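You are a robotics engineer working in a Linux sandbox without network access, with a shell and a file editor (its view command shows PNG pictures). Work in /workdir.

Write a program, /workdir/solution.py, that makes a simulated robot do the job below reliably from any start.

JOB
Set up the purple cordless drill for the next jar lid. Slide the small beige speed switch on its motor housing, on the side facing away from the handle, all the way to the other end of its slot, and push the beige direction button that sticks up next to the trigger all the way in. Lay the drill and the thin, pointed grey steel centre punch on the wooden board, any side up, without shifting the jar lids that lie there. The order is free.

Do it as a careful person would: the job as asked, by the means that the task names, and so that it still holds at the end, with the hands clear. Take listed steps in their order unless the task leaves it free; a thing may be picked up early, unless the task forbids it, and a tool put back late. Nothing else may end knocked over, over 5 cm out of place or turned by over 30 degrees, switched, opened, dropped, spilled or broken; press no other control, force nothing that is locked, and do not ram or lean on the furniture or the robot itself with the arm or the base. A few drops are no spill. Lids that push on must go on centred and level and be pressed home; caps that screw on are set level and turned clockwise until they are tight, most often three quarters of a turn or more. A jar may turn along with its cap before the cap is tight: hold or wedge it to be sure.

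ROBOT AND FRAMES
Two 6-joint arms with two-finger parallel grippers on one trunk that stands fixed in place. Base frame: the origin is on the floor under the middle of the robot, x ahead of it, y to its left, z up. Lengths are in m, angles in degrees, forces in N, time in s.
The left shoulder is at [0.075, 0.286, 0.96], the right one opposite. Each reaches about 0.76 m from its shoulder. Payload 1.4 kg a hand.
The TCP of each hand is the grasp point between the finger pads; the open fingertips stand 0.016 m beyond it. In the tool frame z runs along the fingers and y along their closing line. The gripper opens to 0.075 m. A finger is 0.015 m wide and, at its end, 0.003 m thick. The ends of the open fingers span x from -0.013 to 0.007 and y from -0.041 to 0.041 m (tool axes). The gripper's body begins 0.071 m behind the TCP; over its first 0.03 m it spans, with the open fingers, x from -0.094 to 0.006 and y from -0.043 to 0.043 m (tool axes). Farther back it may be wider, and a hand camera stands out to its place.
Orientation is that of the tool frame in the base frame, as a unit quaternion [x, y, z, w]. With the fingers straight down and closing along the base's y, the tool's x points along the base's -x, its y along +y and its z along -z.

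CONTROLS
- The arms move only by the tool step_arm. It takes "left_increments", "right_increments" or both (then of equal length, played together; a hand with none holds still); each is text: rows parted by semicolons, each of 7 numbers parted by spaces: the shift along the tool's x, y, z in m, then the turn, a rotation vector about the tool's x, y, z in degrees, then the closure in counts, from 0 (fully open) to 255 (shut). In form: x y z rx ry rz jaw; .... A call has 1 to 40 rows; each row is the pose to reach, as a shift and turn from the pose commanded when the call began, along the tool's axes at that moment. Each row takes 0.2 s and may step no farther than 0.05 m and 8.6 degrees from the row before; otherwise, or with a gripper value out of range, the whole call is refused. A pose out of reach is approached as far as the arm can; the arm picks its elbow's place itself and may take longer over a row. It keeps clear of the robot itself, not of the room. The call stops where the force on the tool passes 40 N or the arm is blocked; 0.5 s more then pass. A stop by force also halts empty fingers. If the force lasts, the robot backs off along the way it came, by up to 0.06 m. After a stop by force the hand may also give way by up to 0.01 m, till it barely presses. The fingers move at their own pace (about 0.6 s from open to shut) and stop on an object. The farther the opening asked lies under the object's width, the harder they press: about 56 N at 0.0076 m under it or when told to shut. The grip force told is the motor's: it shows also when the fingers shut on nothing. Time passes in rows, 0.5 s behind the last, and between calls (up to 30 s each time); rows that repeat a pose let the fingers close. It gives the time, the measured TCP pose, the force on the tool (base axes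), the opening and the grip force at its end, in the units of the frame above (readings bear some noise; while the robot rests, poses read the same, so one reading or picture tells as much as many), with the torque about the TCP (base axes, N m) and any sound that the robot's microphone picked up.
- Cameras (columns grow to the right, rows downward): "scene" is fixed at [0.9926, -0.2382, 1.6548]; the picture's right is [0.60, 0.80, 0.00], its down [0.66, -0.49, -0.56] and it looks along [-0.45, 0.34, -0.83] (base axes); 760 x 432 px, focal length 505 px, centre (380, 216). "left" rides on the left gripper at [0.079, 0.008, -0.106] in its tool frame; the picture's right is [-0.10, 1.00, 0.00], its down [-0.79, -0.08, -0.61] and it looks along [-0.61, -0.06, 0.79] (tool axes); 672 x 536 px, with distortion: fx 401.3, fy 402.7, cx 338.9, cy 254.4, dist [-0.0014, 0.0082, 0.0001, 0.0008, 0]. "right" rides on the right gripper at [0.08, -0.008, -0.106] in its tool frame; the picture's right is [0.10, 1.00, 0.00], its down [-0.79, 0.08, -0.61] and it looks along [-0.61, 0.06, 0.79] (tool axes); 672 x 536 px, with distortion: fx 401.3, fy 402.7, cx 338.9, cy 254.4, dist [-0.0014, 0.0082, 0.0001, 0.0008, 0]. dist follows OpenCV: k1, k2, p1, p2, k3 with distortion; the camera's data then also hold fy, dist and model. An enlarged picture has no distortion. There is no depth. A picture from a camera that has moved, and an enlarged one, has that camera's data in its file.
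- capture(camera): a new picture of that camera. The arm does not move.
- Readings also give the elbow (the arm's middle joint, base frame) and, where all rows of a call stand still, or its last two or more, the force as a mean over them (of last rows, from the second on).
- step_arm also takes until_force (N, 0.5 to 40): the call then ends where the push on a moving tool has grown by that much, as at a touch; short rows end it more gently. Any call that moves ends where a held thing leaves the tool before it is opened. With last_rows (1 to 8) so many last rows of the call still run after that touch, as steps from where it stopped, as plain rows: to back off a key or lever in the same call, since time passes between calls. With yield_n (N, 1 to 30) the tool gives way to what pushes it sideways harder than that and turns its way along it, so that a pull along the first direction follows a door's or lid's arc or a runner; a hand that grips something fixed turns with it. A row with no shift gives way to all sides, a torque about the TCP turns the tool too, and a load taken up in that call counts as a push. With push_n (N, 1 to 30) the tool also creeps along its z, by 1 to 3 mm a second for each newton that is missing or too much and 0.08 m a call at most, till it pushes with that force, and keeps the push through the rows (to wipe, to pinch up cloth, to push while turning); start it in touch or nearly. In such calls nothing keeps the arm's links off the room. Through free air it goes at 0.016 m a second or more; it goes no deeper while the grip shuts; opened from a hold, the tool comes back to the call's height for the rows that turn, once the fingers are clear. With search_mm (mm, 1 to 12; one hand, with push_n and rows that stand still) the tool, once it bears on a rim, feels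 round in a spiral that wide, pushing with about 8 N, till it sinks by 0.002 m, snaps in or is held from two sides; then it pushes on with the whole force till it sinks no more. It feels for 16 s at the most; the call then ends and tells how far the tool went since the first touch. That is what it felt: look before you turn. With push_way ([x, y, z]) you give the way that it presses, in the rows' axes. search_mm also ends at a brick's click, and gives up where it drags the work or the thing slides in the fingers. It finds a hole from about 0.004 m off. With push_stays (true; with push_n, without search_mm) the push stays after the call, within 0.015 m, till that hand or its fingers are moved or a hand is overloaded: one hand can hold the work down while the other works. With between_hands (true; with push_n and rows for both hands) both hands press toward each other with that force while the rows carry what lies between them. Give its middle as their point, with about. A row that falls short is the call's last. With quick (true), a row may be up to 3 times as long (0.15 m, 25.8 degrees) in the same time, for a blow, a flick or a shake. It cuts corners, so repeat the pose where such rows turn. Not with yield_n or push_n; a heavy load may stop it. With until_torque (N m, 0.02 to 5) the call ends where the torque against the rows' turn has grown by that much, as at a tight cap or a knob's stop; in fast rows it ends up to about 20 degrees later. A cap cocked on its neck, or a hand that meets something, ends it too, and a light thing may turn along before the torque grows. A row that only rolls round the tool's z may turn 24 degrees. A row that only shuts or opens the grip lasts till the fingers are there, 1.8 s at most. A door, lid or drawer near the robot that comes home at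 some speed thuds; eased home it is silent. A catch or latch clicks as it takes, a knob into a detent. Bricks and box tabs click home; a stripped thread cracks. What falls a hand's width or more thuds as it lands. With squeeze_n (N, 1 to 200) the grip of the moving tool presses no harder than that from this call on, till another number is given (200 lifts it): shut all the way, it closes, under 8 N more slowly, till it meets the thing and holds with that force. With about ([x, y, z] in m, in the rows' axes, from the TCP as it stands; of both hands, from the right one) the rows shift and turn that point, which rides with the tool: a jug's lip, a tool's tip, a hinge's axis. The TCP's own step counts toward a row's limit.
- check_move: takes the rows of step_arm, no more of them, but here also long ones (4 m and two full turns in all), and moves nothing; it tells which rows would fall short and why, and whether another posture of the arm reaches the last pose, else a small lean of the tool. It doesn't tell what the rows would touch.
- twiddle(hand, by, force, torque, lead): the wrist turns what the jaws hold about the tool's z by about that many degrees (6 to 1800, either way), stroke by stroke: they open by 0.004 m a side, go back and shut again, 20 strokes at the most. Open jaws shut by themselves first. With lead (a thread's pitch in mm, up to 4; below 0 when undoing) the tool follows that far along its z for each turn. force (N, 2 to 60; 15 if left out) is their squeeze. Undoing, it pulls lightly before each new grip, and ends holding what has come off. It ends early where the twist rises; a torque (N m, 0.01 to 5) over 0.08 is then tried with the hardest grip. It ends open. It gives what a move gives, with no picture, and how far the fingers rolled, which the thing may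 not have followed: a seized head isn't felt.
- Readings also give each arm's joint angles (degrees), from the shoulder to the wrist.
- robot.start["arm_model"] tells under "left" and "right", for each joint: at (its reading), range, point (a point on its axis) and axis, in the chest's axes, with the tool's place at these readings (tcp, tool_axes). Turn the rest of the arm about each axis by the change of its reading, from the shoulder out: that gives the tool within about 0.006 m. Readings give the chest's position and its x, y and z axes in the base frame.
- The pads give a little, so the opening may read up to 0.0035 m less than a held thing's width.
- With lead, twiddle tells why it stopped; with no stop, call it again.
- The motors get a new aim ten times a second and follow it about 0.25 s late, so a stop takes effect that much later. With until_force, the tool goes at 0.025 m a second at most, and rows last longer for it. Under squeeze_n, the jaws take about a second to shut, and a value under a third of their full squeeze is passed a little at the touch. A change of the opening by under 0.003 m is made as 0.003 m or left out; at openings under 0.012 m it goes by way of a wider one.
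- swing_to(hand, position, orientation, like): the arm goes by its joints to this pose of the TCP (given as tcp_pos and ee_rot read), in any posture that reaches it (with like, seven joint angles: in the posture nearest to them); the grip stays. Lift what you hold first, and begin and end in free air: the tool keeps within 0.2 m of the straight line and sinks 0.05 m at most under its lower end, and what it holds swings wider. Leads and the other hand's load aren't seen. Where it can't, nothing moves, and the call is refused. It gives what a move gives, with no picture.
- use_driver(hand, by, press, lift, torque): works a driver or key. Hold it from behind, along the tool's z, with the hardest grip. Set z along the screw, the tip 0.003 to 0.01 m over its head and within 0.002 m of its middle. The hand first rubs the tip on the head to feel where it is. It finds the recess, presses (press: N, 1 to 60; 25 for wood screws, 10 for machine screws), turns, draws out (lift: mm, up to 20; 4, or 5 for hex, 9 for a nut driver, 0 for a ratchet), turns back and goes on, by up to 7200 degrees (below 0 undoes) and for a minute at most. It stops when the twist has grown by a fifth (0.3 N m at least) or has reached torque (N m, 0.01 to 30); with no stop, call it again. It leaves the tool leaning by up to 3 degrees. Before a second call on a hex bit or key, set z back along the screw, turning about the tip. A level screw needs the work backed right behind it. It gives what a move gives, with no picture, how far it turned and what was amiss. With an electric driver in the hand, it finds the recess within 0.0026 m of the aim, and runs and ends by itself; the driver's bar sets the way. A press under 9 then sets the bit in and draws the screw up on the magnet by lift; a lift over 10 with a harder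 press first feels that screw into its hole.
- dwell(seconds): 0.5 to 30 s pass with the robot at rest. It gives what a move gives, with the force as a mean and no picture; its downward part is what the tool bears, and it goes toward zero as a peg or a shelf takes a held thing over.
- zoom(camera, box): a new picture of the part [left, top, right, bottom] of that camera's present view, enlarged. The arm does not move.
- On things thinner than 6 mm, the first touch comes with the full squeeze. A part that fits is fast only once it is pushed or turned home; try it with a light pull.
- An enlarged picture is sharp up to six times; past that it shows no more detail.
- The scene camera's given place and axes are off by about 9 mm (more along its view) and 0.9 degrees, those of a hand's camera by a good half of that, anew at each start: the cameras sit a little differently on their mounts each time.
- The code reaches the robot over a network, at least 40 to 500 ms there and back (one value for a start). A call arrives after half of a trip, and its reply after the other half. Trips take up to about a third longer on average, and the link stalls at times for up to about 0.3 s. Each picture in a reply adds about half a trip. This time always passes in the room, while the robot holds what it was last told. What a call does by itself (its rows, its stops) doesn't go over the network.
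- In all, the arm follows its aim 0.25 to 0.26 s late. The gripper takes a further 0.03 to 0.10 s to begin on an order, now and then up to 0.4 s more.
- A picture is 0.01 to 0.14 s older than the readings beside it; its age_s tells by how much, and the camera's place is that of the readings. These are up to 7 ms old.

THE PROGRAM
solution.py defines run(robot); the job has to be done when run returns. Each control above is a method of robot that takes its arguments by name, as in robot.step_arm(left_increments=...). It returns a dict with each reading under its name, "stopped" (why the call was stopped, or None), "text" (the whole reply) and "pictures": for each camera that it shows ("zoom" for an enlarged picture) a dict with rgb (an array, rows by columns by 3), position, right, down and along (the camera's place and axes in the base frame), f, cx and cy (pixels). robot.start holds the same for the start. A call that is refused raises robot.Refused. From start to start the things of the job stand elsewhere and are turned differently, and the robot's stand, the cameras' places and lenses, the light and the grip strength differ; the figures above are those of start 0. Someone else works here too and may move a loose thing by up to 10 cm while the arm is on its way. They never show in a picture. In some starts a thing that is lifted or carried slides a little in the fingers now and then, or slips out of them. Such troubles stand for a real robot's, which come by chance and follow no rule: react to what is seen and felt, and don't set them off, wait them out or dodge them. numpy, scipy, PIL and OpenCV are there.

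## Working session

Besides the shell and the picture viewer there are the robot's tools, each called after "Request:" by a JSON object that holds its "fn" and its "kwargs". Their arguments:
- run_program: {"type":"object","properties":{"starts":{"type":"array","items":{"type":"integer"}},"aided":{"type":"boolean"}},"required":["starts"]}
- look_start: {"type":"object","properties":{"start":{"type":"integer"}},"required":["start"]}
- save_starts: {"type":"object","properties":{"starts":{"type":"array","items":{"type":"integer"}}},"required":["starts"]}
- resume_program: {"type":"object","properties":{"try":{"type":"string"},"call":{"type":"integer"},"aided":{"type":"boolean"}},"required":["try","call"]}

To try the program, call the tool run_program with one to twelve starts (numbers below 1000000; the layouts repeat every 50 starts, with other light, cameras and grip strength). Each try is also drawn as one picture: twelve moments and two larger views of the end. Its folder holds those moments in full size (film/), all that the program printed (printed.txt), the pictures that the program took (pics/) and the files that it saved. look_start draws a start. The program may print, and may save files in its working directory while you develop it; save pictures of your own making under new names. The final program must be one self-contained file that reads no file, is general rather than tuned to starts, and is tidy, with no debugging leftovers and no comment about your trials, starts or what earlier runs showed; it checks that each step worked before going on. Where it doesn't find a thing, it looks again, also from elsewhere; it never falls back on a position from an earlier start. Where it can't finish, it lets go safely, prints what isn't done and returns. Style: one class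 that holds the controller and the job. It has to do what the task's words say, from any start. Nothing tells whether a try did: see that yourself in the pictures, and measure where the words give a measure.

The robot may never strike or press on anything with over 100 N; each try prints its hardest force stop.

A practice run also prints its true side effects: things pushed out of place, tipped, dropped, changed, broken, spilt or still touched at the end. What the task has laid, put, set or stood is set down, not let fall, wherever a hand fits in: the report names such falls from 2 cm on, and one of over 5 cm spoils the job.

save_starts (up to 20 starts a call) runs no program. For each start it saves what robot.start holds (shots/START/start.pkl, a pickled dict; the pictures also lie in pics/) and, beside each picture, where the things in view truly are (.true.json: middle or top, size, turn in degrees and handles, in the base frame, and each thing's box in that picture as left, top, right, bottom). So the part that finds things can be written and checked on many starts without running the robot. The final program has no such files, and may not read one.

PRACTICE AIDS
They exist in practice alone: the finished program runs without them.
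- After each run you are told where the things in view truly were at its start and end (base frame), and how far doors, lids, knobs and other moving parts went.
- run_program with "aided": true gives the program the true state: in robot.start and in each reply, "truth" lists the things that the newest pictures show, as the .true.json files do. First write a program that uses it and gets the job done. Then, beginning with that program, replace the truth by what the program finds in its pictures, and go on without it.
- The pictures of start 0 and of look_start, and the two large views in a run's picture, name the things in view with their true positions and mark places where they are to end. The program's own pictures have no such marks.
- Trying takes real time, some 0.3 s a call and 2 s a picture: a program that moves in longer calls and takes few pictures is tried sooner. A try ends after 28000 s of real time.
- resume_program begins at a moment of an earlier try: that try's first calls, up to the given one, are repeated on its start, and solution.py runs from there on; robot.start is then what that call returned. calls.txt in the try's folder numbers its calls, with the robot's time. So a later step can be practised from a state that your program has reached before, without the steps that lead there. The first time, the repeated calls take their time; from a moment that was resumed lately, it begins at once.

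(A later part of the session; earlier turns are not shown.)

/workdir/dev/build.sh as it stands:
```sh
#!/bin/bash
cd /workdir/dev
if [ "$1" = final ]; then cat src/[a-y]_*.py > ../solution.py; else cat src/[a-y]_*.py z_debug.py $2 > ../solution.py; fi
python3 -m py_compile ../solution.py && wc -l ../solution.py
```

Request:
{"fn": "run_program", "kwargs": {"starts": [84,85,86,87,88,89,90], "aided": true}}

```text
start 84: the program ran to its end; ended at 350 s after 196 calls; force stops 0; side effects: none; picture: runs/028_start84/film.png
truly, at the start (base frame, m): drill speed switch middle [0.634, -0.249, 0.793], slid to 0.0 (shut 0.0, open 0.009); drill direction switch middle [0.682, -0.211, 0.797], slid to 0.004 (shut -0.004, open 0.004); cordless drill middle [0.707, -0.195, 0.793], turned 135.0 degrees; backing board top [0.573, 0.191, 0.793], turned 66.0 degrees; centre punch middle [0.479, -0.061, 0.765], turned 109.0 degrees; pine backing board middle [0.593, 0.236, 0.776], turned 66.0 degrees; drill chuck middle [0.595, -0.169, 0.793], turned to -0.0 degrees (shut 0.0, open 360.0); chalk marker middle [0.389, 0.363, 0.768], turned -41.0 degrees; tall chalkboard sticker middle [0.304, 0.39, 0.761], turned -49.0 degrees; drill trigger middle [0.683, -0.186, 0.793], slid to -0.0 (shut 0.0, open 0.007); oval chalkboard sticker middle [0.256, 0.426, 0.761], turned -49.0 degrees
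truly, at the end (base frame, m): drill speed switch middle [0.627, 0.067, 0.826], slid to 0.009 (shut 0.0, open 0.009); cordless drill middle [0.562, 0.13, 0.826], turned -131.0 degrees; backing board top [0.573, 0.191, 0.793], turned 66.0 degrees; centre punch middle [0.595, 0.239, 0.798], turned 127.0 degrees; pine backing board middle [0.593, 0.236, 0.776], turned 66.0 degrees; binder cover middle [0.176, 0.644, 0.792], turned to -0.0 degrees (shut 0.0, open 100.0); punched card page middle [0.18, 0.641, 0.764], turned -39.0 degrees; ring binder middle [0.177, 0.644, 0.774], turned -39.0 degrees; oval chalkboard sticker middle [0.256, 0.426, 0.761], turned -49.0 degrees; oval chalkboard sticker middle [0.292, 0.457, 0.761], turned -49.0 degrees; sticker card middle [0.332, 0.453, 0.76], turned -49.0 degrees; long chalkboard sticker middle [0.347, 0.465, 0.761], turned -49.0 degrees; tall chalkboard sticker middle [0.304, 0.39, 0.761], turned -49.0 degrees; square chalkboard sticker middle [0.36, 0.516, 0.761], turned -49.0 degrees; oval chalkboard sticker middle [0.398, 0.47, 0.761], turned -49.0 degrees; chalk marker middle [0.389, 0.363, 0.768], turned -41.0 degrees
truly, parts that move: drill speed switch slides from 0 (shut) to 9 (open) mm: 0 at the start, 0 to 9 on the way, 9 at the end; drill direction switch slides from -4 (shut) to 4 (open) mm: 4 at the start, -4 to 4 on the way, -4 at the end; drill chuck turns from 0 (shut) to 360 (open) degrees: -0 at the start, -0.2 to -0 on the way, -0.2 at the end; drill trigger slides from 0 (shut) to 7 (open) mm: -0 at the start, -0 to -0 on the way, -0 at the end; binder cover turns from 0 (shut) to 100 (open) degrees: -0 at the start, -0 to -0 on the way, -0 at the end; binder spine turns from 0 (shut) to 88 (open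) degrees: -0 at the start, -0 to -0 on the way, -0 at the end
[0]FAULT blindP  [17]punch l0 c9 [52]drill r180 c7 [78]drill r-102 c9 [102]press [128]slide [171]drill l78 c5 [196]The job is done. cpu 48

start 85: the program ran to its end; ended at 415 s after 213 calls; force stops 0; side effects: none; picture: runs/028_start85/film.png
truly, at the start (base frame, m): drill speed switch middle [0.634, -0.249, 0.793], slid to 0.0 (shut 0.0, open 0.009); drill direction switch middle [0.682, -0.211, 0.797], slid to 0.004 (shut -0.004, open 0.004); cordless drill middle [0.707, -0.195, 0.793], turned 135.0 degrees; backing board top [0.598, 0.245, 0.793], turned 39.0 degrees; centre punch middle [0.471, -0.006, 0.765], turned -136.0 degrees; pine backing board middle [0.637, 0.278, 0.776], turned 39.0 degrees; chalk marker middle [0.389, 0.363, 0.768], turned -41.0 degrees; tall chalkboard sticker middle [0.304, 0.39, 0.761], turned -49.0 degrees; oval chalkboard sticker middle [0.256, 0.426, 0.761], turned -49.0 degrees; marker cap middle [0.422, 0.401, 0.768], turned -41.0 degrees; drill chuck middle [0.595, -0.169, 0.793], turned to -0.0 degrees (shut 0.0, open 360.0)
truly, at the end (base frame, m): drill speed switch middle [0.612, 0.113, 0.826], slid to 0.009 (shut 0.0, open 0.009); drill direction switch middle [0.57, 0.158, 0.822], slid to -0.004 (shut -0.004, open 0.004); cordless drill middle [0.555, 0.184, 0.826], turned -139.0 degrees; backing board top [0.598, 0.245, 0.793], turned 39.0 degrees; centre punch middle [0.617, 0.33, 0.798], turned -100.0 degrees; pine backing board middle [0.637, 0.278, 0.776], turned 39.0 degrees; binder cover middle [0.176, 0.644, 0.792], turned to -0.0 degrees (shut 0.0, open 100.0); punched card page middle [0.18, 0.641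, 0.764], turned -39.0 degrees; ring binder middle [0.177, 0.644, 0.774], turned -39.0 degrees; oval chalkboard sticker middle [0.256, 0.426, 0.761], turned -49.0 degrees; oval chalkboard sticker middle [0.292, 0.457, 0.761], turned -49.0 degrees; binder spine middle [0.108, 0.699, 0.776], turned to -0.0 degrees (shut 0.0, open 88.0); sticker card middle [0.332, 0.453, 0.76], turned -49.0 degrees; tall chalkboard sticker middle [0.304, 0.39, 0.761], turned -49.0 degrees; long chalkboard sticker middle [0.347, 0.465, 0.761], turned -49.0 degrees; square chalkboard sticker middle [0.36, 0.516, 0.761], turned -49.0 degrees
truly, parts that move: drill speed switch slides from 0 (shut) to 9 (open) mm: 0 at the start, 0 to 9 on the way, 9 at the end; drill direction switch slides from -4 (shut) to 4 (open) mm: 4 at the start, -4 to 4 on the way, -4 at the end; drill chuck turns from 0 (shut) to 360 (open) degrees: -0 at the start, -0.1 to -0 on the way, -0.1 at the end; binder cover turns from 0 (shut) to 100 (open) degrees: -0 at the start, -0 to -0 on the way, -0 at the end; binder spine turns from 0 (shut) to 88 (open) degrees: -0 at the start, -0 to -0 on the way, -0 at the end; drill trigger slides from 0 (shut) to 7 (open) mm: -0 at the start, -0 to -0 on the way, -0 at the end
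[0]FAULT blindD  [24]punch l180 c9 [56]drill r180 c7 [91]drill r-102 c9 [118]press [146]slide [186]drill l78 c5 [213]The job is done. cpu 77

start 86: the program ran to its end; ended at 339 s after 185 calls; force stops 0; side effects: none; picture: runs/028_start86/film.png
truly, at the start (base frame, m): drill speed switch middle [0.563, -0.249, 0.793], slid to 0.0 (shut 0.0, open 0.009); drill direction switch middle [0.611, -0.212, 0.797], slid to 0.004 (shut -0.004, open 0.004); cordless drill middle [0.637, -0.195, 0.793], turned 135.0 degrees; backing board top [0.549, 0.278, 0.793], turned -43.0 degrees; centre punch middle [0.347, 0.028, 0.765], turned -126.0 degrees; pine backing board middle [0.586, 0.245, 0.776], turned -43.0 degrees; drill chuck middle [0.525, -0.169, 0.793], turned to -0.0 degrees (shut 0.0, open 360.0); chalk marker middle [0.318, 0.363, 0.768], turned -41.0 degrees; screw band middle [0.606, 0.17, 0.801], turned 18.0 degrees; drilled jar lid middle [0.606, 0.17, 0.796], turned 18.0 degrees; tall chalkboard sticker middle [0.234, 0.39, 0.761], turned -49.0 degrees; marker cap middle [0.352, 0.401, 0.768], turned -41.0 degrees
truly, at the end (base frame, m): drill direction switch middle [0.462, 0.303, 0.822], slid to -0.004 (shut -0.004, open 0.004); cordless drill middle [0.492, 0.307, 0.826], turned 110.0 degrees; backing board top [0.549, 0.278, 0.793], turned -43.0 degrees; centre punch middle [0.584, 0.244, 0.798], turned -162.0 degrees; pine backing board middle [0.586, 0.245, 0.776], turned -43.0 degrees; binder cover middle [0.105, 0.644, 0.792], turned to -0.0 degrees (shut 0.0, open 100.0); punched card page middle [0.11, 0.641, 0.764], turned -39.0 degrees; oval chalkboard sticker middle [0.222, 0.457, 0.761], turned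 -49.0 degrees; oval chalkboard sticker middle [0.186, 0.426, 0.761], turned -49.0 degrees; ring binder middle [0.106, 0.643, 0.774], turned -39.0 degrees; sticker card middle [0.262, 0.453, 0.76], turned -49.0 degrees; square chalkboard sticker middle [0.289, 0.516, 0.761], turned -49.0 degrees; long chalkboard sticker middle [0.276, 0.464, 0.761], turned -49.0 degrees; tall chalkboard sticker middle [0.234, 0.39, 0.761], turned -49.0 degrees; binder spine middle [0.037, 0.699, 0.776], turned to -0.0 degrees (shut 0.0, open 88.0); oval chalkboard sticker middle [0.327, 0.47, 0.761], turned -49.0 degrees
truly, parts that move: drill speed switch slides from 0 (shut) to 9 (open) mm: 0 at the start, 0 to 9 on the way, 9 at the end; drill direction switch slides from -4 (shut) to 4 (open) mm: 4 at the start, -4 to 4 on the way, -4 at the end; drill chuck turns from 0 (shut) to 360 (open) degrees: -0 at the start, -0.1 to -0 on the way, -0.1 at the end; binder cover turns from 0 (shut) to 100 (open) degrees: -0 at the start, -0 to -0 on the way, -0 at the end; binder spine turns from 0 (shut) to 88 (open) degrees: -0 at the start, -0 to -0 on the way, -0 at the end; drill trigger slides from 0 (shut) to 7 (open) mm: -0 at the start, -0 to -0 on the way, -0 at the end; clippers handle turns from 0 (shut) to 20 (open) degrees: 20 at the start, 20 to 20 on the way, 20 at the end
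[0]FAULT movedD  [11]punch l0 c8 [51]drill r-102 c8 [56]Trouble: the drill isn't where it was seen. [64]drill r-102 c10 [92]press [119]slide [159]drill l-102 c6 [185]The job is done. cpu 61

start 87: the program ran to its end; ended at 299 s after 161 calls; force stops 0; side effects: none; picture: runs/028_start87/film.png
truly, at the start (base frame, m): drill speed switch middle [0.563, -0.249, 0.793], slid to 0.0 (shut 0.0, open 0.009); cordless drill middle [0.637, -0.195, 0.793], turned 135.0 degrees; backing board top [0.539, 0.295, 0.793], turned -52.0 degrees; centre punch middle [0.33, 0.215, 0.765], turned -40.0 degrees; pine backing board middle [0.571, 0.256, 0.776], turned -52.0 degrees; chalk marker middle [0.318, 0.363, 0.768], turned -41.0 degrees; screw band middle [0.579, 0.18, 0.801], turned 9.0 degrees; drilled jar lid middle [0.579, 0.18, 0.796], turned 9.0 degrees; drill chuck middle [0.525, -0.169, 0.793], turned to -0.0 degrees (shut 0.0, open 360.0); tall chalkboard sticker middle [0.234, 0.39, 0.761], turned -49.0 degrees; marker cap middle [0.352, 0.401, 0.768], turned -41.0 degrees; oval chalkboard sticker middle [0.186, 0.426, 0.761], turned -49.0 degrees
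truly, at the end (base frame, m): drill direction switch middle [0.544, 0.409, 0.822], slid to -0.004 (shut -0.004, open 0.004); cordless drill middle [0.516, 0.399, 0.826], turned -60.0 degrees; backing board top [0.539, 0.295, 0.793], turned -52.0 degrees; centre punch middle [0.501, 0.302, 0.798], turned 67.0 degrees; pine backing board middle [0.571, 0.256, 0.776], turned -52.0 degrees; binder cover middle [0.105, 0.644, 0.792], turned to -0.0 degrees (shut 0.0, open 100.0); punched card page middle [0.11, 0.641, 0.764], turned -39.0 degrees; ring binder middle [0.106, 0.643, 0.774], turned -39.0 degrees; oval chalkboard sticker middle [0.222, 0.457, 0.761], turned -49.0 degrees; oval chalkboard sticker middle [0.186, 0.426, 0.761], turned -49.0 degrees; sticker card middle [0.262, 0.453, 0.76], turned -49.0 degrees; square chalkboard sticker middle [0.289, 0.516, 0.761], turned -49.0 degrees; long chalkboard sticker middle [0.276, 0.464, 0.761], turned -49.0 degrees; tall chalkboard sticker middle [0.234, 0.39, 0.761], turned -49.0 degrees; oval chalkboard sticker middle [0.327, 0.47, 0.761], turned -49.0 degrees; chalk marker middle [0.379, 0.605, 0.768], turned -122.0 degrees
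truly, parts that move: drill speed switch slides from 0 (shut) to 9 (open) mm: 0 at the start, 0 to 9 on the way, 9 at the end; drill chuck turns from 0 (shut) to 360 (open) degrees: -0 at the start, -0.6 to -0 on the way, -0.6 at the end; binder cover turns from 0 (shut) to 100 (open) degrees: -0 at the start, -0 to -0 on the way, -0 at the end; drill trigger slides from 0 (shut) to 7 (open) mm: -0 at the start, -0 to -0 on the way, -0 at the end; drill direction switch slides from -4 (shut) to 4 (open) mm: 4 at the start, -4 to 4 on the way, -4 at the end; clippers handle turns from 0 (shut) to 20 (open) degrees: 20 at the start, 20 to 20 on the way, 20 at the end
[0]FAULT movedB  [9]punch l180 c7 [43]drill r-102 c9 [68]press [95]slide [136]drill l78 c9 [161]The job is done. cpu 51

start 88: the program ran to its end; ended at 755 s after 501 calls; force stops 0; side effects: marker white was pushed out of place; punch was dropped, not set down; centre punch was let fall 5 cm into its place; picture: runs/028_start88/film.png
truly, at the start (base frame, m): drill speed switch middle [0.598, -0.284, 0.793], slid to 0.0 (shut 0.0, open 0.009); drill direction switch middle [0.647, -0.247, 0.797], slid to 0.004 (shut -0.004, open 0.004); cordless drill middle [0.672, -0.231, 0.793], turned 135.0 degrees; backing board top [0.692, 0.17, 0.793], turned -149.0 degrees; centre punch middle [0.393, 0.009, 0.765], turned 111.0 degrees; pine backing board middle [0.65, 0.143, 0.776], turned -149.0 degrees; drill chuck middle [0.56, -0.205, 0.793], turned to -0.0 degrees (shut 0.0, open 360.0); screw band middle [0.548, 0.009, 0.801], turned -74.0 degrees; pilot-holed jar lid middle [0.548, 0.009, 0.796], turned -74.0 degrees; chalk marker middle [0.354, 0.327, 0.768],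 turned -41.0 degrees; drill trigger middle [0.648, -0.222, 0.793], slid to -0.0 (shut 0.0, open 0.007); tall chalkboard sticker middle [0.269, 0.354, 0.761], turned -49.0 degrees; screw band middle [0.573, 0.144, 0.801], turned -88.0 degrees; drilled jar lid middle [0.573, 0.144, 0.796], turned -88.0 degrees; marker cap middle [0.387, 0.366, 0.768], turned -41.0 degrees; oval chalkboard sticker middle [0.221, 0.39, 0.761], turned -49.0 degrees
truly, at the end (base frame, m): drill speed switch middle [0.799, 0.246, 0.826], slid to 0.009 (shut 0.0, open 0.009); cordless drill middle [0.709, 0.251, 0.826], turned -90.0 degrees; backing board top [0.692, 0.17, 0.793], turned -149.0 degrees; centre punch middle [0.518, 0.043, 0.811], turned 154.0 degrees; pine backing board middle [0.65, 0.143, 0.776], turned -149.0 degrees; binder cover middle [0.141, 0.609, 0.792], turned to -0.0 degrees (shut 0.0, open 100.0); punched card page middle [0.145, 0.605, 0.764], turned -39.0 degrees; ring binder middle [0.141, 0.608, 0.774], turned -39.0 degrees; oval chalkboard sticker middle [0.257, 0.422, 0.761], turned -49.0 degrees; oval chalkboard sticker middle [0.221, 0.39, 0.761], turned -49.0 degrees; square chalkboard sticker middle [0.324, 0.48, 0.761], turned -49.0 degrees; sticker card middle [0.297, 0.417, 0.76], turned -49.0 degrees; long chalkboard sticker middle [0.312, 0.429, 0.761], turned -49.0 degrees; tall chalkboard sticker middle [0.269, 0.354, 0.761], turned -49.0 degrees; oval chalkboard sticker middle [0.362, 0.435, 0.761], turned -49.0 degrees; chalk marker middle [0.414, 0.57, 0.768], turned -122.0 degrees
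truly, parts that move: drill speed switch slides from 0 (shut) to 9 (open) mm: 0 at the start, 0 to 9 on the way, 9 at the end; drill direction switch slides from -4 (shut) to 4 (open) mm: 4 at the start, -4 to 4 on the way, -4 at the end; drill chuck turns from 0 (shut) to 360 (open) degrees: -0 at the start, -0.2 to -0 on the way, -0.2 at the end; drill trigger slides from 0 (shut) to 7 (open) mm: -0 at the start, -0 to -0 on the way, -0 at the end; binder cover turns from 0 (shut) to 100 (open) degrees: -0 at the start, -0 to -0 on the way, -0 at the end; binder spine turns from 0 (shut) to 88 (open) degrees: -0 at the start, -0 to -0 on the way, -0 at the end; clippers handle turns from 0 (shut) to 20 (open) degrees: 20 at the start, 20 to 20 on the way, 20 at the end
[0]FAULT dropP1.5  [11]punch l0 c10 [31]drop [34]Trouble: the punch slipped out of the fingers. [90]punch l0 c36 [94]Trouble: the punch isn't where it was seen. [139]punch l180 c11 [209]drill r180 c6 [268]drill r-102 c14 [327]press [386]slide [462]drill l78 c12 [501]The job is done. cpu 136

start 89: the program ran to its end; ended at 401 s after 187 calls; force stops 0; side effects: none; picture: runs/028_start89/film.png
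truly, at the start (base frame, m): cordless drill middle [0.707, -0.195, 0.793], turned 135.0 degrees; backing board top [0.576, 0.248, 0.793], turned -52.0 degrees; centre punch middle [0.398, 0.043, 0.765], turned -121.0 degrees; pine backing board middle [0.607, 0.209, 0.776], turned -52.0 degrees; chalk marker middle [0.389, 0.363, 0.768], turned -41.0 degrees; tall chalkboard sticker middle [0.304, 0.39, 0.761], turned -49.0 degrees; screw band middle [0.614, 0.133, 0.801], turned 9.0 degrees; drilled jar lid middle [0.614, 0.133, 0.796], turned 9.0 degrees; marker cap middle [0.422, 0.401, 0.768], turned -41.0 degrees; sticker card middle [0.332, 0.453, 0.76], turned -49.0 degrees
truly, at the end (base frame, m): drill speed switch middle [0.635, 0.365, 0.827], slid to 0.009 (shut 0.0, open 0.009); cordless drill middle [0.565, 0.308, 0.827], turned -47.0 degrees; backing board top [0.576, 0.248, 0.793], turned -52.0 degrees; centre punch middle [0.579, 0.207, 0.798], turned -127.0 degrees; pine backing board middle [0.607, 0.209, 0.776], turned -52.0 degrees; chalk marker middle [0.389, 0.363, 0.768], turned -41.0 degrees
truly, parts that move: drill chuck turns from 0 (shut) to 360 (open) degrees: -0 at the start, -0.4 to -0 on the way, -0.4 at the end; drill trigger slides from 0 (shut) to 7 (open) mm: -0 at the start, -0 to -0 on the way, -0 at the end; drill speed switch slides from 0 (shut) to 9 (open) mm: 0 at the start, 0 to 9 on the way, 9 at the end; drill direction switch slides from -4 (shut) to 4 (open) mm: 4 at the start, -4 to 4 on the way, -4 at the end; clippers handle turns from 0 (shut) to 20 (open) degrees: 20 at the start, 20 to 20 on the way, 20 at the end; binder cover turns from 0 (shut) to 100 (open) degrees: -0 at the start, -0 to -0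 on the way, -0 at the end; binder rings turns from 0 (shut) to 35 (open) degrees: -0 at the start, -0 to -0 on the way, -0 at the end; binder spine turns from 0 (shut) to 88 (open) degrees: -0 at the start, -0 to -0 on the way, -0 at the end
[0]FAULT drop11.5  [9]punch l180 c8 [41]drill r180 c7 [68]drill r-102 c9 [77]drop [80]Trouble: the drill slipped out of the fingers. [89]press [116]slide [161]drill l78 c7 [187]The job is done. cpu 78

start 90: the program ran to its end; ended at 1567 s after 678 calls; force stops 0; side effects: drill was dropped, not set down; picture: runs/028_start90/film.png
truly, at the start (base frame, m): drill speed switch middle [0.598, -0.284, 0.793], slid to 0.0 (shut 0.0, open 0.009); drill direction switch middle [0.647, -0.247, 0.797], slid to 0.004 (shut -0.004, open 0.004); cordless drill middle [0.672, -0.231, 0.793], turned 135.0 degrees; backing board top [0.579, 0.207, 0.793], turned -66.0 degrees; centre punch middle [0.381, -0.036, 0.765], turned 34.0 degrees; pine backing board middle [0.6, 0.162, 0.776], turned -66.0 degrees; drill chuck middle [0.56, -0.205, 0.793], turned to -0.0 degrees (shut 0.0, open 360.0); drill trigger middle [0.648, -0.222, 0.793], slid to -0.0 (shut 0.0, open 0.007); chalk marker middle [0.354, 0.327, 0.768], turned -41.0 degrees; screw band middle [0.59, 0.085, 0.801], turned -5.0 degrees; drilled jar lid middle [0.59, 0.085, 0.796], turned -5.0 degrees; tall chalkboard sticker middle [0.269, 0.354, 0.761], turned -49.0 degrees; marker cap middle [0.387, 0.366, 0.768], turned -41.0 degrees; sticker card middle [0.297, 0.417, 0.76], turned -49.0 degrees
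truly, at the end (base frame, m): drill speed switch middle [0.506, 0.122, 0.833], slid to 0.009 (shut 0.0, open 0.009); cordless drill middle [0.45, 0.191, 0.816], turned -137.0 degrees; backing board top [0.598, 0.226, 0.793], turned -71.0 degrees; centre punch middle [0.592, 0.192, 0.798], turned 45.0 degrees; pine backing board middle [0.615, 0.179, 0.776], turned -71.0 degrees
truly, parts that move: drill speed switch slides from 0 (shut) to 9 (open) mm: 0 at the start, 0 to 9 on the way, 9 at the end; drill direction switch slides from -4 (shut) to 4 (open) mm: 4 at the start, -4 to 4 on the way, -4 at the end; drill chuck turns from 0 (shut) to 360 (open) degrees: -0 at the start, -0.2 to -0 on the way, -0.2 at the end; drill trigger slides from 0 (shut) to 7 (open) mm: -0 at the start, -0 to -0 on the way, -0 at the end; clippers handle turns from 0 (shut) to 20 (open) degrees: 20 at the start, 20 to 20 on the way, 20 at the end; binder cover turns from 0 (shut) to 100 (open) degrees: -0 at the start, -0 to -0 on the way, -0 at the end; binder spine turns from 0 (shut) to 88 (open) degrees: -0 at the start, -0 to -0 on the way, -0 at the end; binder rings turns from 0 (shut) to 35 (open) degrees: -0 at the start, -0 to -0 on the way, -0 at the end
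[0]FAULT drop21.5  [9]punch l0 c8 [45]drill r180 c6 [75]drill r-102 c8 [98]press [126]slide [168]drill l78 c8 [178]drop [181]Trouble: the drill slipped out of the fingers. [218]drill l180 c12 [278]Trouble: can't find the drill.++++++++++ [678]The job is done. cpu 213
```

```bash
cd /workdir
cd dev; ./build.sh; cd ..; grep -A1 'capture scene' runs/028_start87/detail.txt | grep -B1 'board q' | cut -c1-60 | sed -n 1,8p; echo; for r in runs/02[67]_*; do awk '/^  bear 0 2/{getline a; getline b; getline c; getline d; if (b~/board/) print b; else if (c~/board/) print c; else print d}' $r/detail.txt; done | grep board | awk '{print $3,$5,$6,$7,$8,$9}' | sort -k2,2 | awk 'NR<=6||NR%12==0' | tr '\n' ';'; echo; awk '/slipped/{p=1} p' runs/028_start88/detail.txt | awk '/punch\?/{if($3>0.45)print} /fit punch|^==|SURVEY|bear/{print} /w 0.01/{print}' | cut -c1-120 | head -30; for r in runs/02[567]_*; do awk '/^== punch/{p=1} /^== drill/{p=0} p&&/bear 2 3/{getline; print $NF}' $r/detail.txt; done | sort | tr '\n' ' '
```

```text
1787 ../solution.py
  # 6 capture scene D=([637, -195, 793], 135.0, 90) P=([330,
  board q 0.89 seen 1.00 [ -8  12 -10]
--
  # 27 capture scene D=([637, -195, 793], 135.0, 90) P=([501
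  board q 0.60 seen 0.79 [-18   7 -11]
--
  # 40 capture scene D=([637, -195, 793], 135.0, 90) P=([501
  board q 0.83 seen 1.00 [ -8  12 -10]

0.79 0.50 [ 6 0 -2];0.95 0.58 [-1 1 -3] ;0.88 0.65 [-5 5 -7] ;0.87 0.67 [-2 3 -4] ;0.87 0.69 [-3 3 -5] ;0.72 0.70 [ 2 -5 -6];0.93 0.77 [-1 1 -3] ;0.91 0.83 [-2 2 -3] ;0.88 0.88 [ 0 5 -5];0.89 0.93 [0 0 0] ;0.89 1.00 [ -6 11 -14];
== Trouble: the punch slipped out of the fingers.
  punch? q 0.59 seen 0.94 [322 306 765]
  punch? q 0.49 seen 0.73 [319 292 765]
  punch? q 0.47 seen 0.87 [487  56 798]
  punch? q 0.50 seen 1.00 [513  36 798]
SURVEY [('B', [648, 148, 793], 31), ('drill', [671, -229, 793], 135), ('punch', [513, 36, 798], -13)] lids 2
== punch l0 c36
  fit punch q 0.25 seen 1.00 moved [-10  16   0] [ -0.   -0.  -10.1] at [502  52 798]
== Trouble: the punch isn't where it was seen.
  punch? q 0.53 seen 0.96 [321 307 765]
  punch? q 0.65 seen 1.00 [341 318 765]
SURVEY [('B', [648, 148, 793], 31), ('drill', [671, -229, 793], 135), ('punch', [341, 318, 765], -131)] lids 2
== punch l180 c11
  fit punch q 0.60 seen 1.00 moved [-8 -5  0] [ 0.  -0.   0.4] at [333 313 765]
  fit punch q 0.59 seen 1.00 moved [-1 -4  0] [ 0.  -0.  -0.1] at [332 309 766]
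  bear 0 2
  # 157 l at [660 156 876] err [ 2 -2  9] [-1 -1  0] F [-13.5, 2.0, -0.7] w 0.0137   
  bear 2 3
  # 159 l at [659 158 828] err [ 2  0 10] [-1 -1  0] F [-0.7, 0.1, 1.5] w 0.0137   
  # 160 l at [658 158 820] err [1 0 7] [0 0 0] F [-7.5, 1.8, -0.2] w 0.0137   
  # 161 l at [658 158 816] err [1 0 9] [ 0 -1  0] F [-1.7, 0.5, 0.8] w 0.0137   
  # 162 l at [658 158 810] err [1 0 8] [ 0 -1  0] F [0.1, -0.5, 1.0] w 0.0137   
  # 163 l at [658 158 806] err [1 0 9] [ 0 -1  0] F [-1.6, 0.8, 1.8] w 0.0137   
  # 164 l at [659 157 803] err [ 2 -2 11] [-1 -1  0] F [-15.8, 2.7, 3.1] w 0.0137   
  # 165 l at [661 157 804] err [ 4 -1 17] [-1 -1  0] F [-3.1, 0.0, 3.1] w 0.0137   
  # 166 l at [664 157 803] err [ 7 -1 21] [-1 -2  0] F [-13.9, 1.7, 3.7] w 0.0137   
  # 167 l at [665 156 804] err [ 2 -1  4] [ 0 -1  0] F [4.0, -1.4, 0.9] w 0.0137   
SURVEY [('B', [648, 148, 793], 31), ('drill', [671, -229, 793], 135), ('punch', [647, 159, 798], -42)] lids 2
== drill r180 c6
  bear 0 2
0.0082 0.0083 0.0083 0.0083 0.0083 0.0083 0.0083 0.0084 0.0084 0.0084 0.0084 0.0084 0.0085 0.0085 0.0085 0.0086 0.0086 0.0086 0.0092 0.0092 0.0092 0.0094 0.0096 0.0096 0.0096 0.0096 0.0096 0.0096 
```

```bash
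cd /workdir; ls dev/src; wc -l dev/src/*; cat dev/build.sh
```

```text
a_geometry.py
b_arm.py
c_vision.py
d_things.py
e_find.py
f_plan.py
g_job.py
  104 dev/src/a_geometry.py
   98 dev/src/b_arm.py
  219 dev/src/c_vision.py
   58 dev/src/d_things.py
  271 dev/src/e_find.py
  508 dev/src/f_plan.py
  448 dev/src/g_job.py
 1706 total
#!/bin/bash
cd /workdir/dev
if [ "$1" = final ]; then cat src/[a-y]_*.py > ../solution.py; else cat src/[a-y]_*.py z_debug.py $2 > ../solution.py; fi
python3 -m py_compile ../solution.py && wc -l ../solution.py
```

```bash
cd /workdir/dev/src; cat a_geometry* b_arm*
```

```text
"""Set a cordless drill's speed switch and direction button, and lay it and a centre punch on a board.

Poses are 4 x 4 arrays, and most functions also take whole stacks of them. Lengths are in m and
angles in degrees; only the shapes of things are written in mm.
"""
import copy
import re
from contextlib import suppress
from types import SimpleNamespace

import cv2
import numpy as np
from scipy import ndimage
from scipy.spatial import ConvexHull
from scipy.spatial.transform import Rotation

# ---------------------------------------------------------------------------------------- geometry

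X, Y, Z = 0, 1, 2
UP = np.array([0.0, 0.0, 1.0])
FINGERS_DOWN = np.diag([-1.0, 1.0, -1.0, 1.0])


def identity(shape=()):
    return np.broadcast_to(np.eye(4), shape + (4, 4)).copy()


def shift(x=0.0, y=0.0, z=0.0):
    offset = np.stack(np.broadcast_arrays(x, y, z), -1)
    pose = identity(offset.shape[:-1])
    pose[..., :3, 3] = offset
    return pose


def turn(axis, degrees):
    angle = np.radians(degrees)
    pose = identity(np.shape(angle))
    i, j = (axis + 1) % 3, (axis + 2) % 3
    pose[..., i, i] = pose[..., j, j] = np.cos(angle)
    pose[..., j, i], pose[..., i, j] = np.sin(angle), -np.sin(angle)
    return pose


def make_pose(position, rotation):
    pose = shift(*position)
    pose[:3, :3] = rotation.as_matrix()
    return pose


def flat(x, y, z, yaw):
    return shift(x, y, z) @ turn(Z, yaw)


def pointing(heading, tilt, side=0.0):
    """The tool with its fingers leaning by tilt toward heading, and by side across it."""
    return turn(Z, heading) @ turn(X, side) @ turn(Y, -np.asarray(tilt)) @ FINGERS_DOWN


def inverse(pose):
    return np.linalg.inv(pose)


def spot(pose):
    return pose[..., :3, 3]


def yaw_of(pose):
    return np.degrees(np.arctan2(pose[..., 1, 0], pose[..., 0, 0]))


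def spin_of(pose):
    """The pose's rotation vector, in radians."""
    return Rotation.from_matrix(pose[..., :3, :3]).as_rotvec()


def apply(pose, points):
    points = np.asarray(points, float)
    if points.ndim == 1:
        return pose[..., :3, :3] @ points + spot(pose)
    return points @ np.swapaxes(pose[..., :3, :3], -1, -2) + spot(pose)[..., None, :]


def length(vectors):
    return np.linalg.norm(vectors, axis=-1)


def unit(vectors):
    return vectors / np.maximum(length(vectors), 1e-12)[..., None]


def between(start, end, shares):
    """Poses on the straight way from start to end."""
    shares = np.asarray(shares, float)[:, None]
    spin = Rotation.from_rotvec(shares * spin_of(inverse(start) @ end))
    poses = shift(*(spot(start) + shares * (spot(end) - spot(start))).T)
    poses[:, :3, :3] = start[:3, :3] @ spin.as_matrix()
    return poses


def combinations(*values):
    """Every combination of the given values, as one flat array for each."""
    return [grid.ravel() for grid in np.meshgrid(*values, indexing="ij")]


# ------------------------------------------------------------------------------------------- robot

HANDS = ("left", "right")
OTHER = {"left": "right", "right": "left"}
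OUTWARD = {"left": 1.0, "right": -1.0}
SHOULDER, UPPER_ARM, FOREARM, WRIST, FOREARM_CRANK = 0.02, 0.264, 0.2522, 0.074, 13.76
WRIST_TO_TCP = np.array([0.0439, 0.0, 0.1663])
JOINT_AXES = (Z, Y, Y, Y, X, Z)
JOINT_LOW = np.array([-145.0, -60.0, -90.0, -88.0, -88.0, -118.0])
JOINT_HIGH = np.array([145.0, 118.0, 161.0, 88.0, 88.0, 118.0])
JOINT_STIFFNESS = np.array([80.0, 80.0, 80.0, 10.0, 10.0, 10.0])  # N m / rad
FULL_OPENING = 0.075
HAND_CAMERA = np.array([0.08, 0.0, -0.106])


def arm_base(hand):
    return np.array([0.06, 0.3 * OUTWARD[hand], 0.96])


def solve_joints(hand, tool):
    """Joint angles for tool poses, and how much farther the arm could still stretch."""
    x, y, z = np.moveaxis(apply(tool, -WRIST_TO_TCP) - arm_base(hand), -1, 0)
    heading = np.arctan2(y, x)
    axes = tool[..., :3, :3]
    ahead = np.cos(heading)[..., None] * axes[..., 0, :] + np.sin(heading)[..., None] * axes[..., 1, :]
    across = np.cos(heading)[..., None] * axes[..., 1, :] - np.sin(heading)[..., None] * axes[..., 0, :]
    pitch = np.arctan2(-axes[..., 2, 2], ahead[..., 2])
    yaw = -np.arcsin(np.clip(across[..., 2], -1, 1))
    roll = np.arctan2(across[..., 0], across[..., 1])
    out, up = np.hypot(x, y) - SHOULDER - WRIST * np.cos(pitch), z + WRIST * np.sin(pitch)
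    span = np.hypot(out, up)
    elbow = np.arccos(np.clip((span**2 - UPPER_ARM**2 - FOREARM**2) / (2 * UPPER_ARM * FOREARM), -1, 0.997))
    shoulder = np.arctan2(out, up) - np.arctan2(FOREARM * np.sin(elbow), UPPER_ARM + FOREARM * np.cos(elbow))
    wrist = pitch + np.radians(90 - FOREARM_CRANK) - shoulder - elbow
    return np.degrees(np.stack([heading, shoulder, elbow, wrist, yaw, roll], -1)), UPPER_ARM + FOREARM - span


def joint_frames(hand, joints):
    """The frames of the six joints and, last, of the tool."""
    links = (shift(*arm_base(hand)), shift(x=SHOULDER), shift(z=UPPER_ARM),
             shift(z=FOREARM) @ turn(Y, FOREARM_CRANK), shift(z=WRIST), identity())
    frames = [identity()]
    for link, axis, angle in zip(links, JOINT_AXES, np.moveaxis(joints, -1, 0)):
        frames.append(frames[-1] @ link @ turn(axis, angle))
    return frames[1:] + [frames[-1] @ shift(*WRIST_TO_TCP)]


def within_reach(hand, tools):
    """Tool poses as near to these as the joints allow; they give up their orientation rather than their place."""
    nearest = tools
    for _ in range(4):
        nearest = shift(*spot(tools - nearest).T) @ nearest
        nearest = joint_frames(hand, np.clip(solve_joints(hand, nearest)[0], JOINT_LOW + 1, JOINT_HIGH - 1))[-1]
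    return nearest


def bent(hand, tool, force, point=None):
    """The pose to command so that the soft arm, resting at tool, exerts force at point."""
    joints = solve_joints(hand, tool)[0]
    frames = joint_frames(hand, joints)
    point = spot(tool) if point is None else point
    torques = [np.sum(np.cross(point - spot(frame), force) * frame[..., :3, axis], -1)
               for frame, axis in zip(frames, JOINT_AXES)]
    yielded = joints + np.degrees(np.stack(torques, -1) / JOINT_STIFFNESS)
    return tool @ inverse(frames[-1]) @ joint_frames(hand, yielded)[-1]


def hand_balls(opening):
    """Balls (x, y, z, radius) in the tool frame that cover the hand, the two fingertips first."""
    half = 500 * opening
    finger = [(0, 1 + half, 12, 4), (2, 3 + half, -12, 5), (-25, 3 + half, -12, 5), (-6, 9 + half, -40, 12),
              (-44, 9 + half, -42, 12), (-4, 40, -74, 16), (-44, 40, -74, 16), (-84, 40, -74, 16)]
    balls = [(x, side * y, z, r) for x, y, z, r in finger for side in (-1, 1)]
    balls += [(-4, 0, -76, 14), (-84, 0, -76, 14), (-44, 0, -112, 35), (-44, 0, -166, 42),
              (15, 0, -125, 10), (50, 0, -125, 10), (85, 0, -115, 25)]
    return np.array(balls) / 1000


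def moved_balls(pose, balls):
    centres = apply(pose, balls[:, :3])
    return np.concatenate([centres, np.broadcast_to(balls[:, 3:], centres.shape[:-1] + (1,))], -1)


def arm_balls(hand, tool, opening):
    """Balls in the base frame that cover the whole arm."""
    frames = joint_frames(hand, solve_joints(hand, tool)[0])
    upper_arm = [(0, 0, UPPER_ARM * share, 0.04) for share in np.linspace(0, 1, 6)]
    forearm = [(0.055 * (share - 1), 0, FOREARM * share, 0.043) for share in np.linspace(0.1, 1, 6)]
    wrist = [(0, 0, 0.035, 0.04), (-0.06, 0, WRIST, 0.04)]
    chain = [moved_balls(frame, np.array(balls)) for frame, balls in zip(frames[1:], (upper_arm, forearm, wrist))]
    return np.concatenate(chain + [moved_balls(tool, hand_balls(opening))], -2)


def ball_gap(first, second):
    apart = length(first[..., :, None, :3] - second[..., None, :, :3])
    return (apart - first[..., :, None, 3] - second[..., None, :, 3]).min((-1, -2))
```

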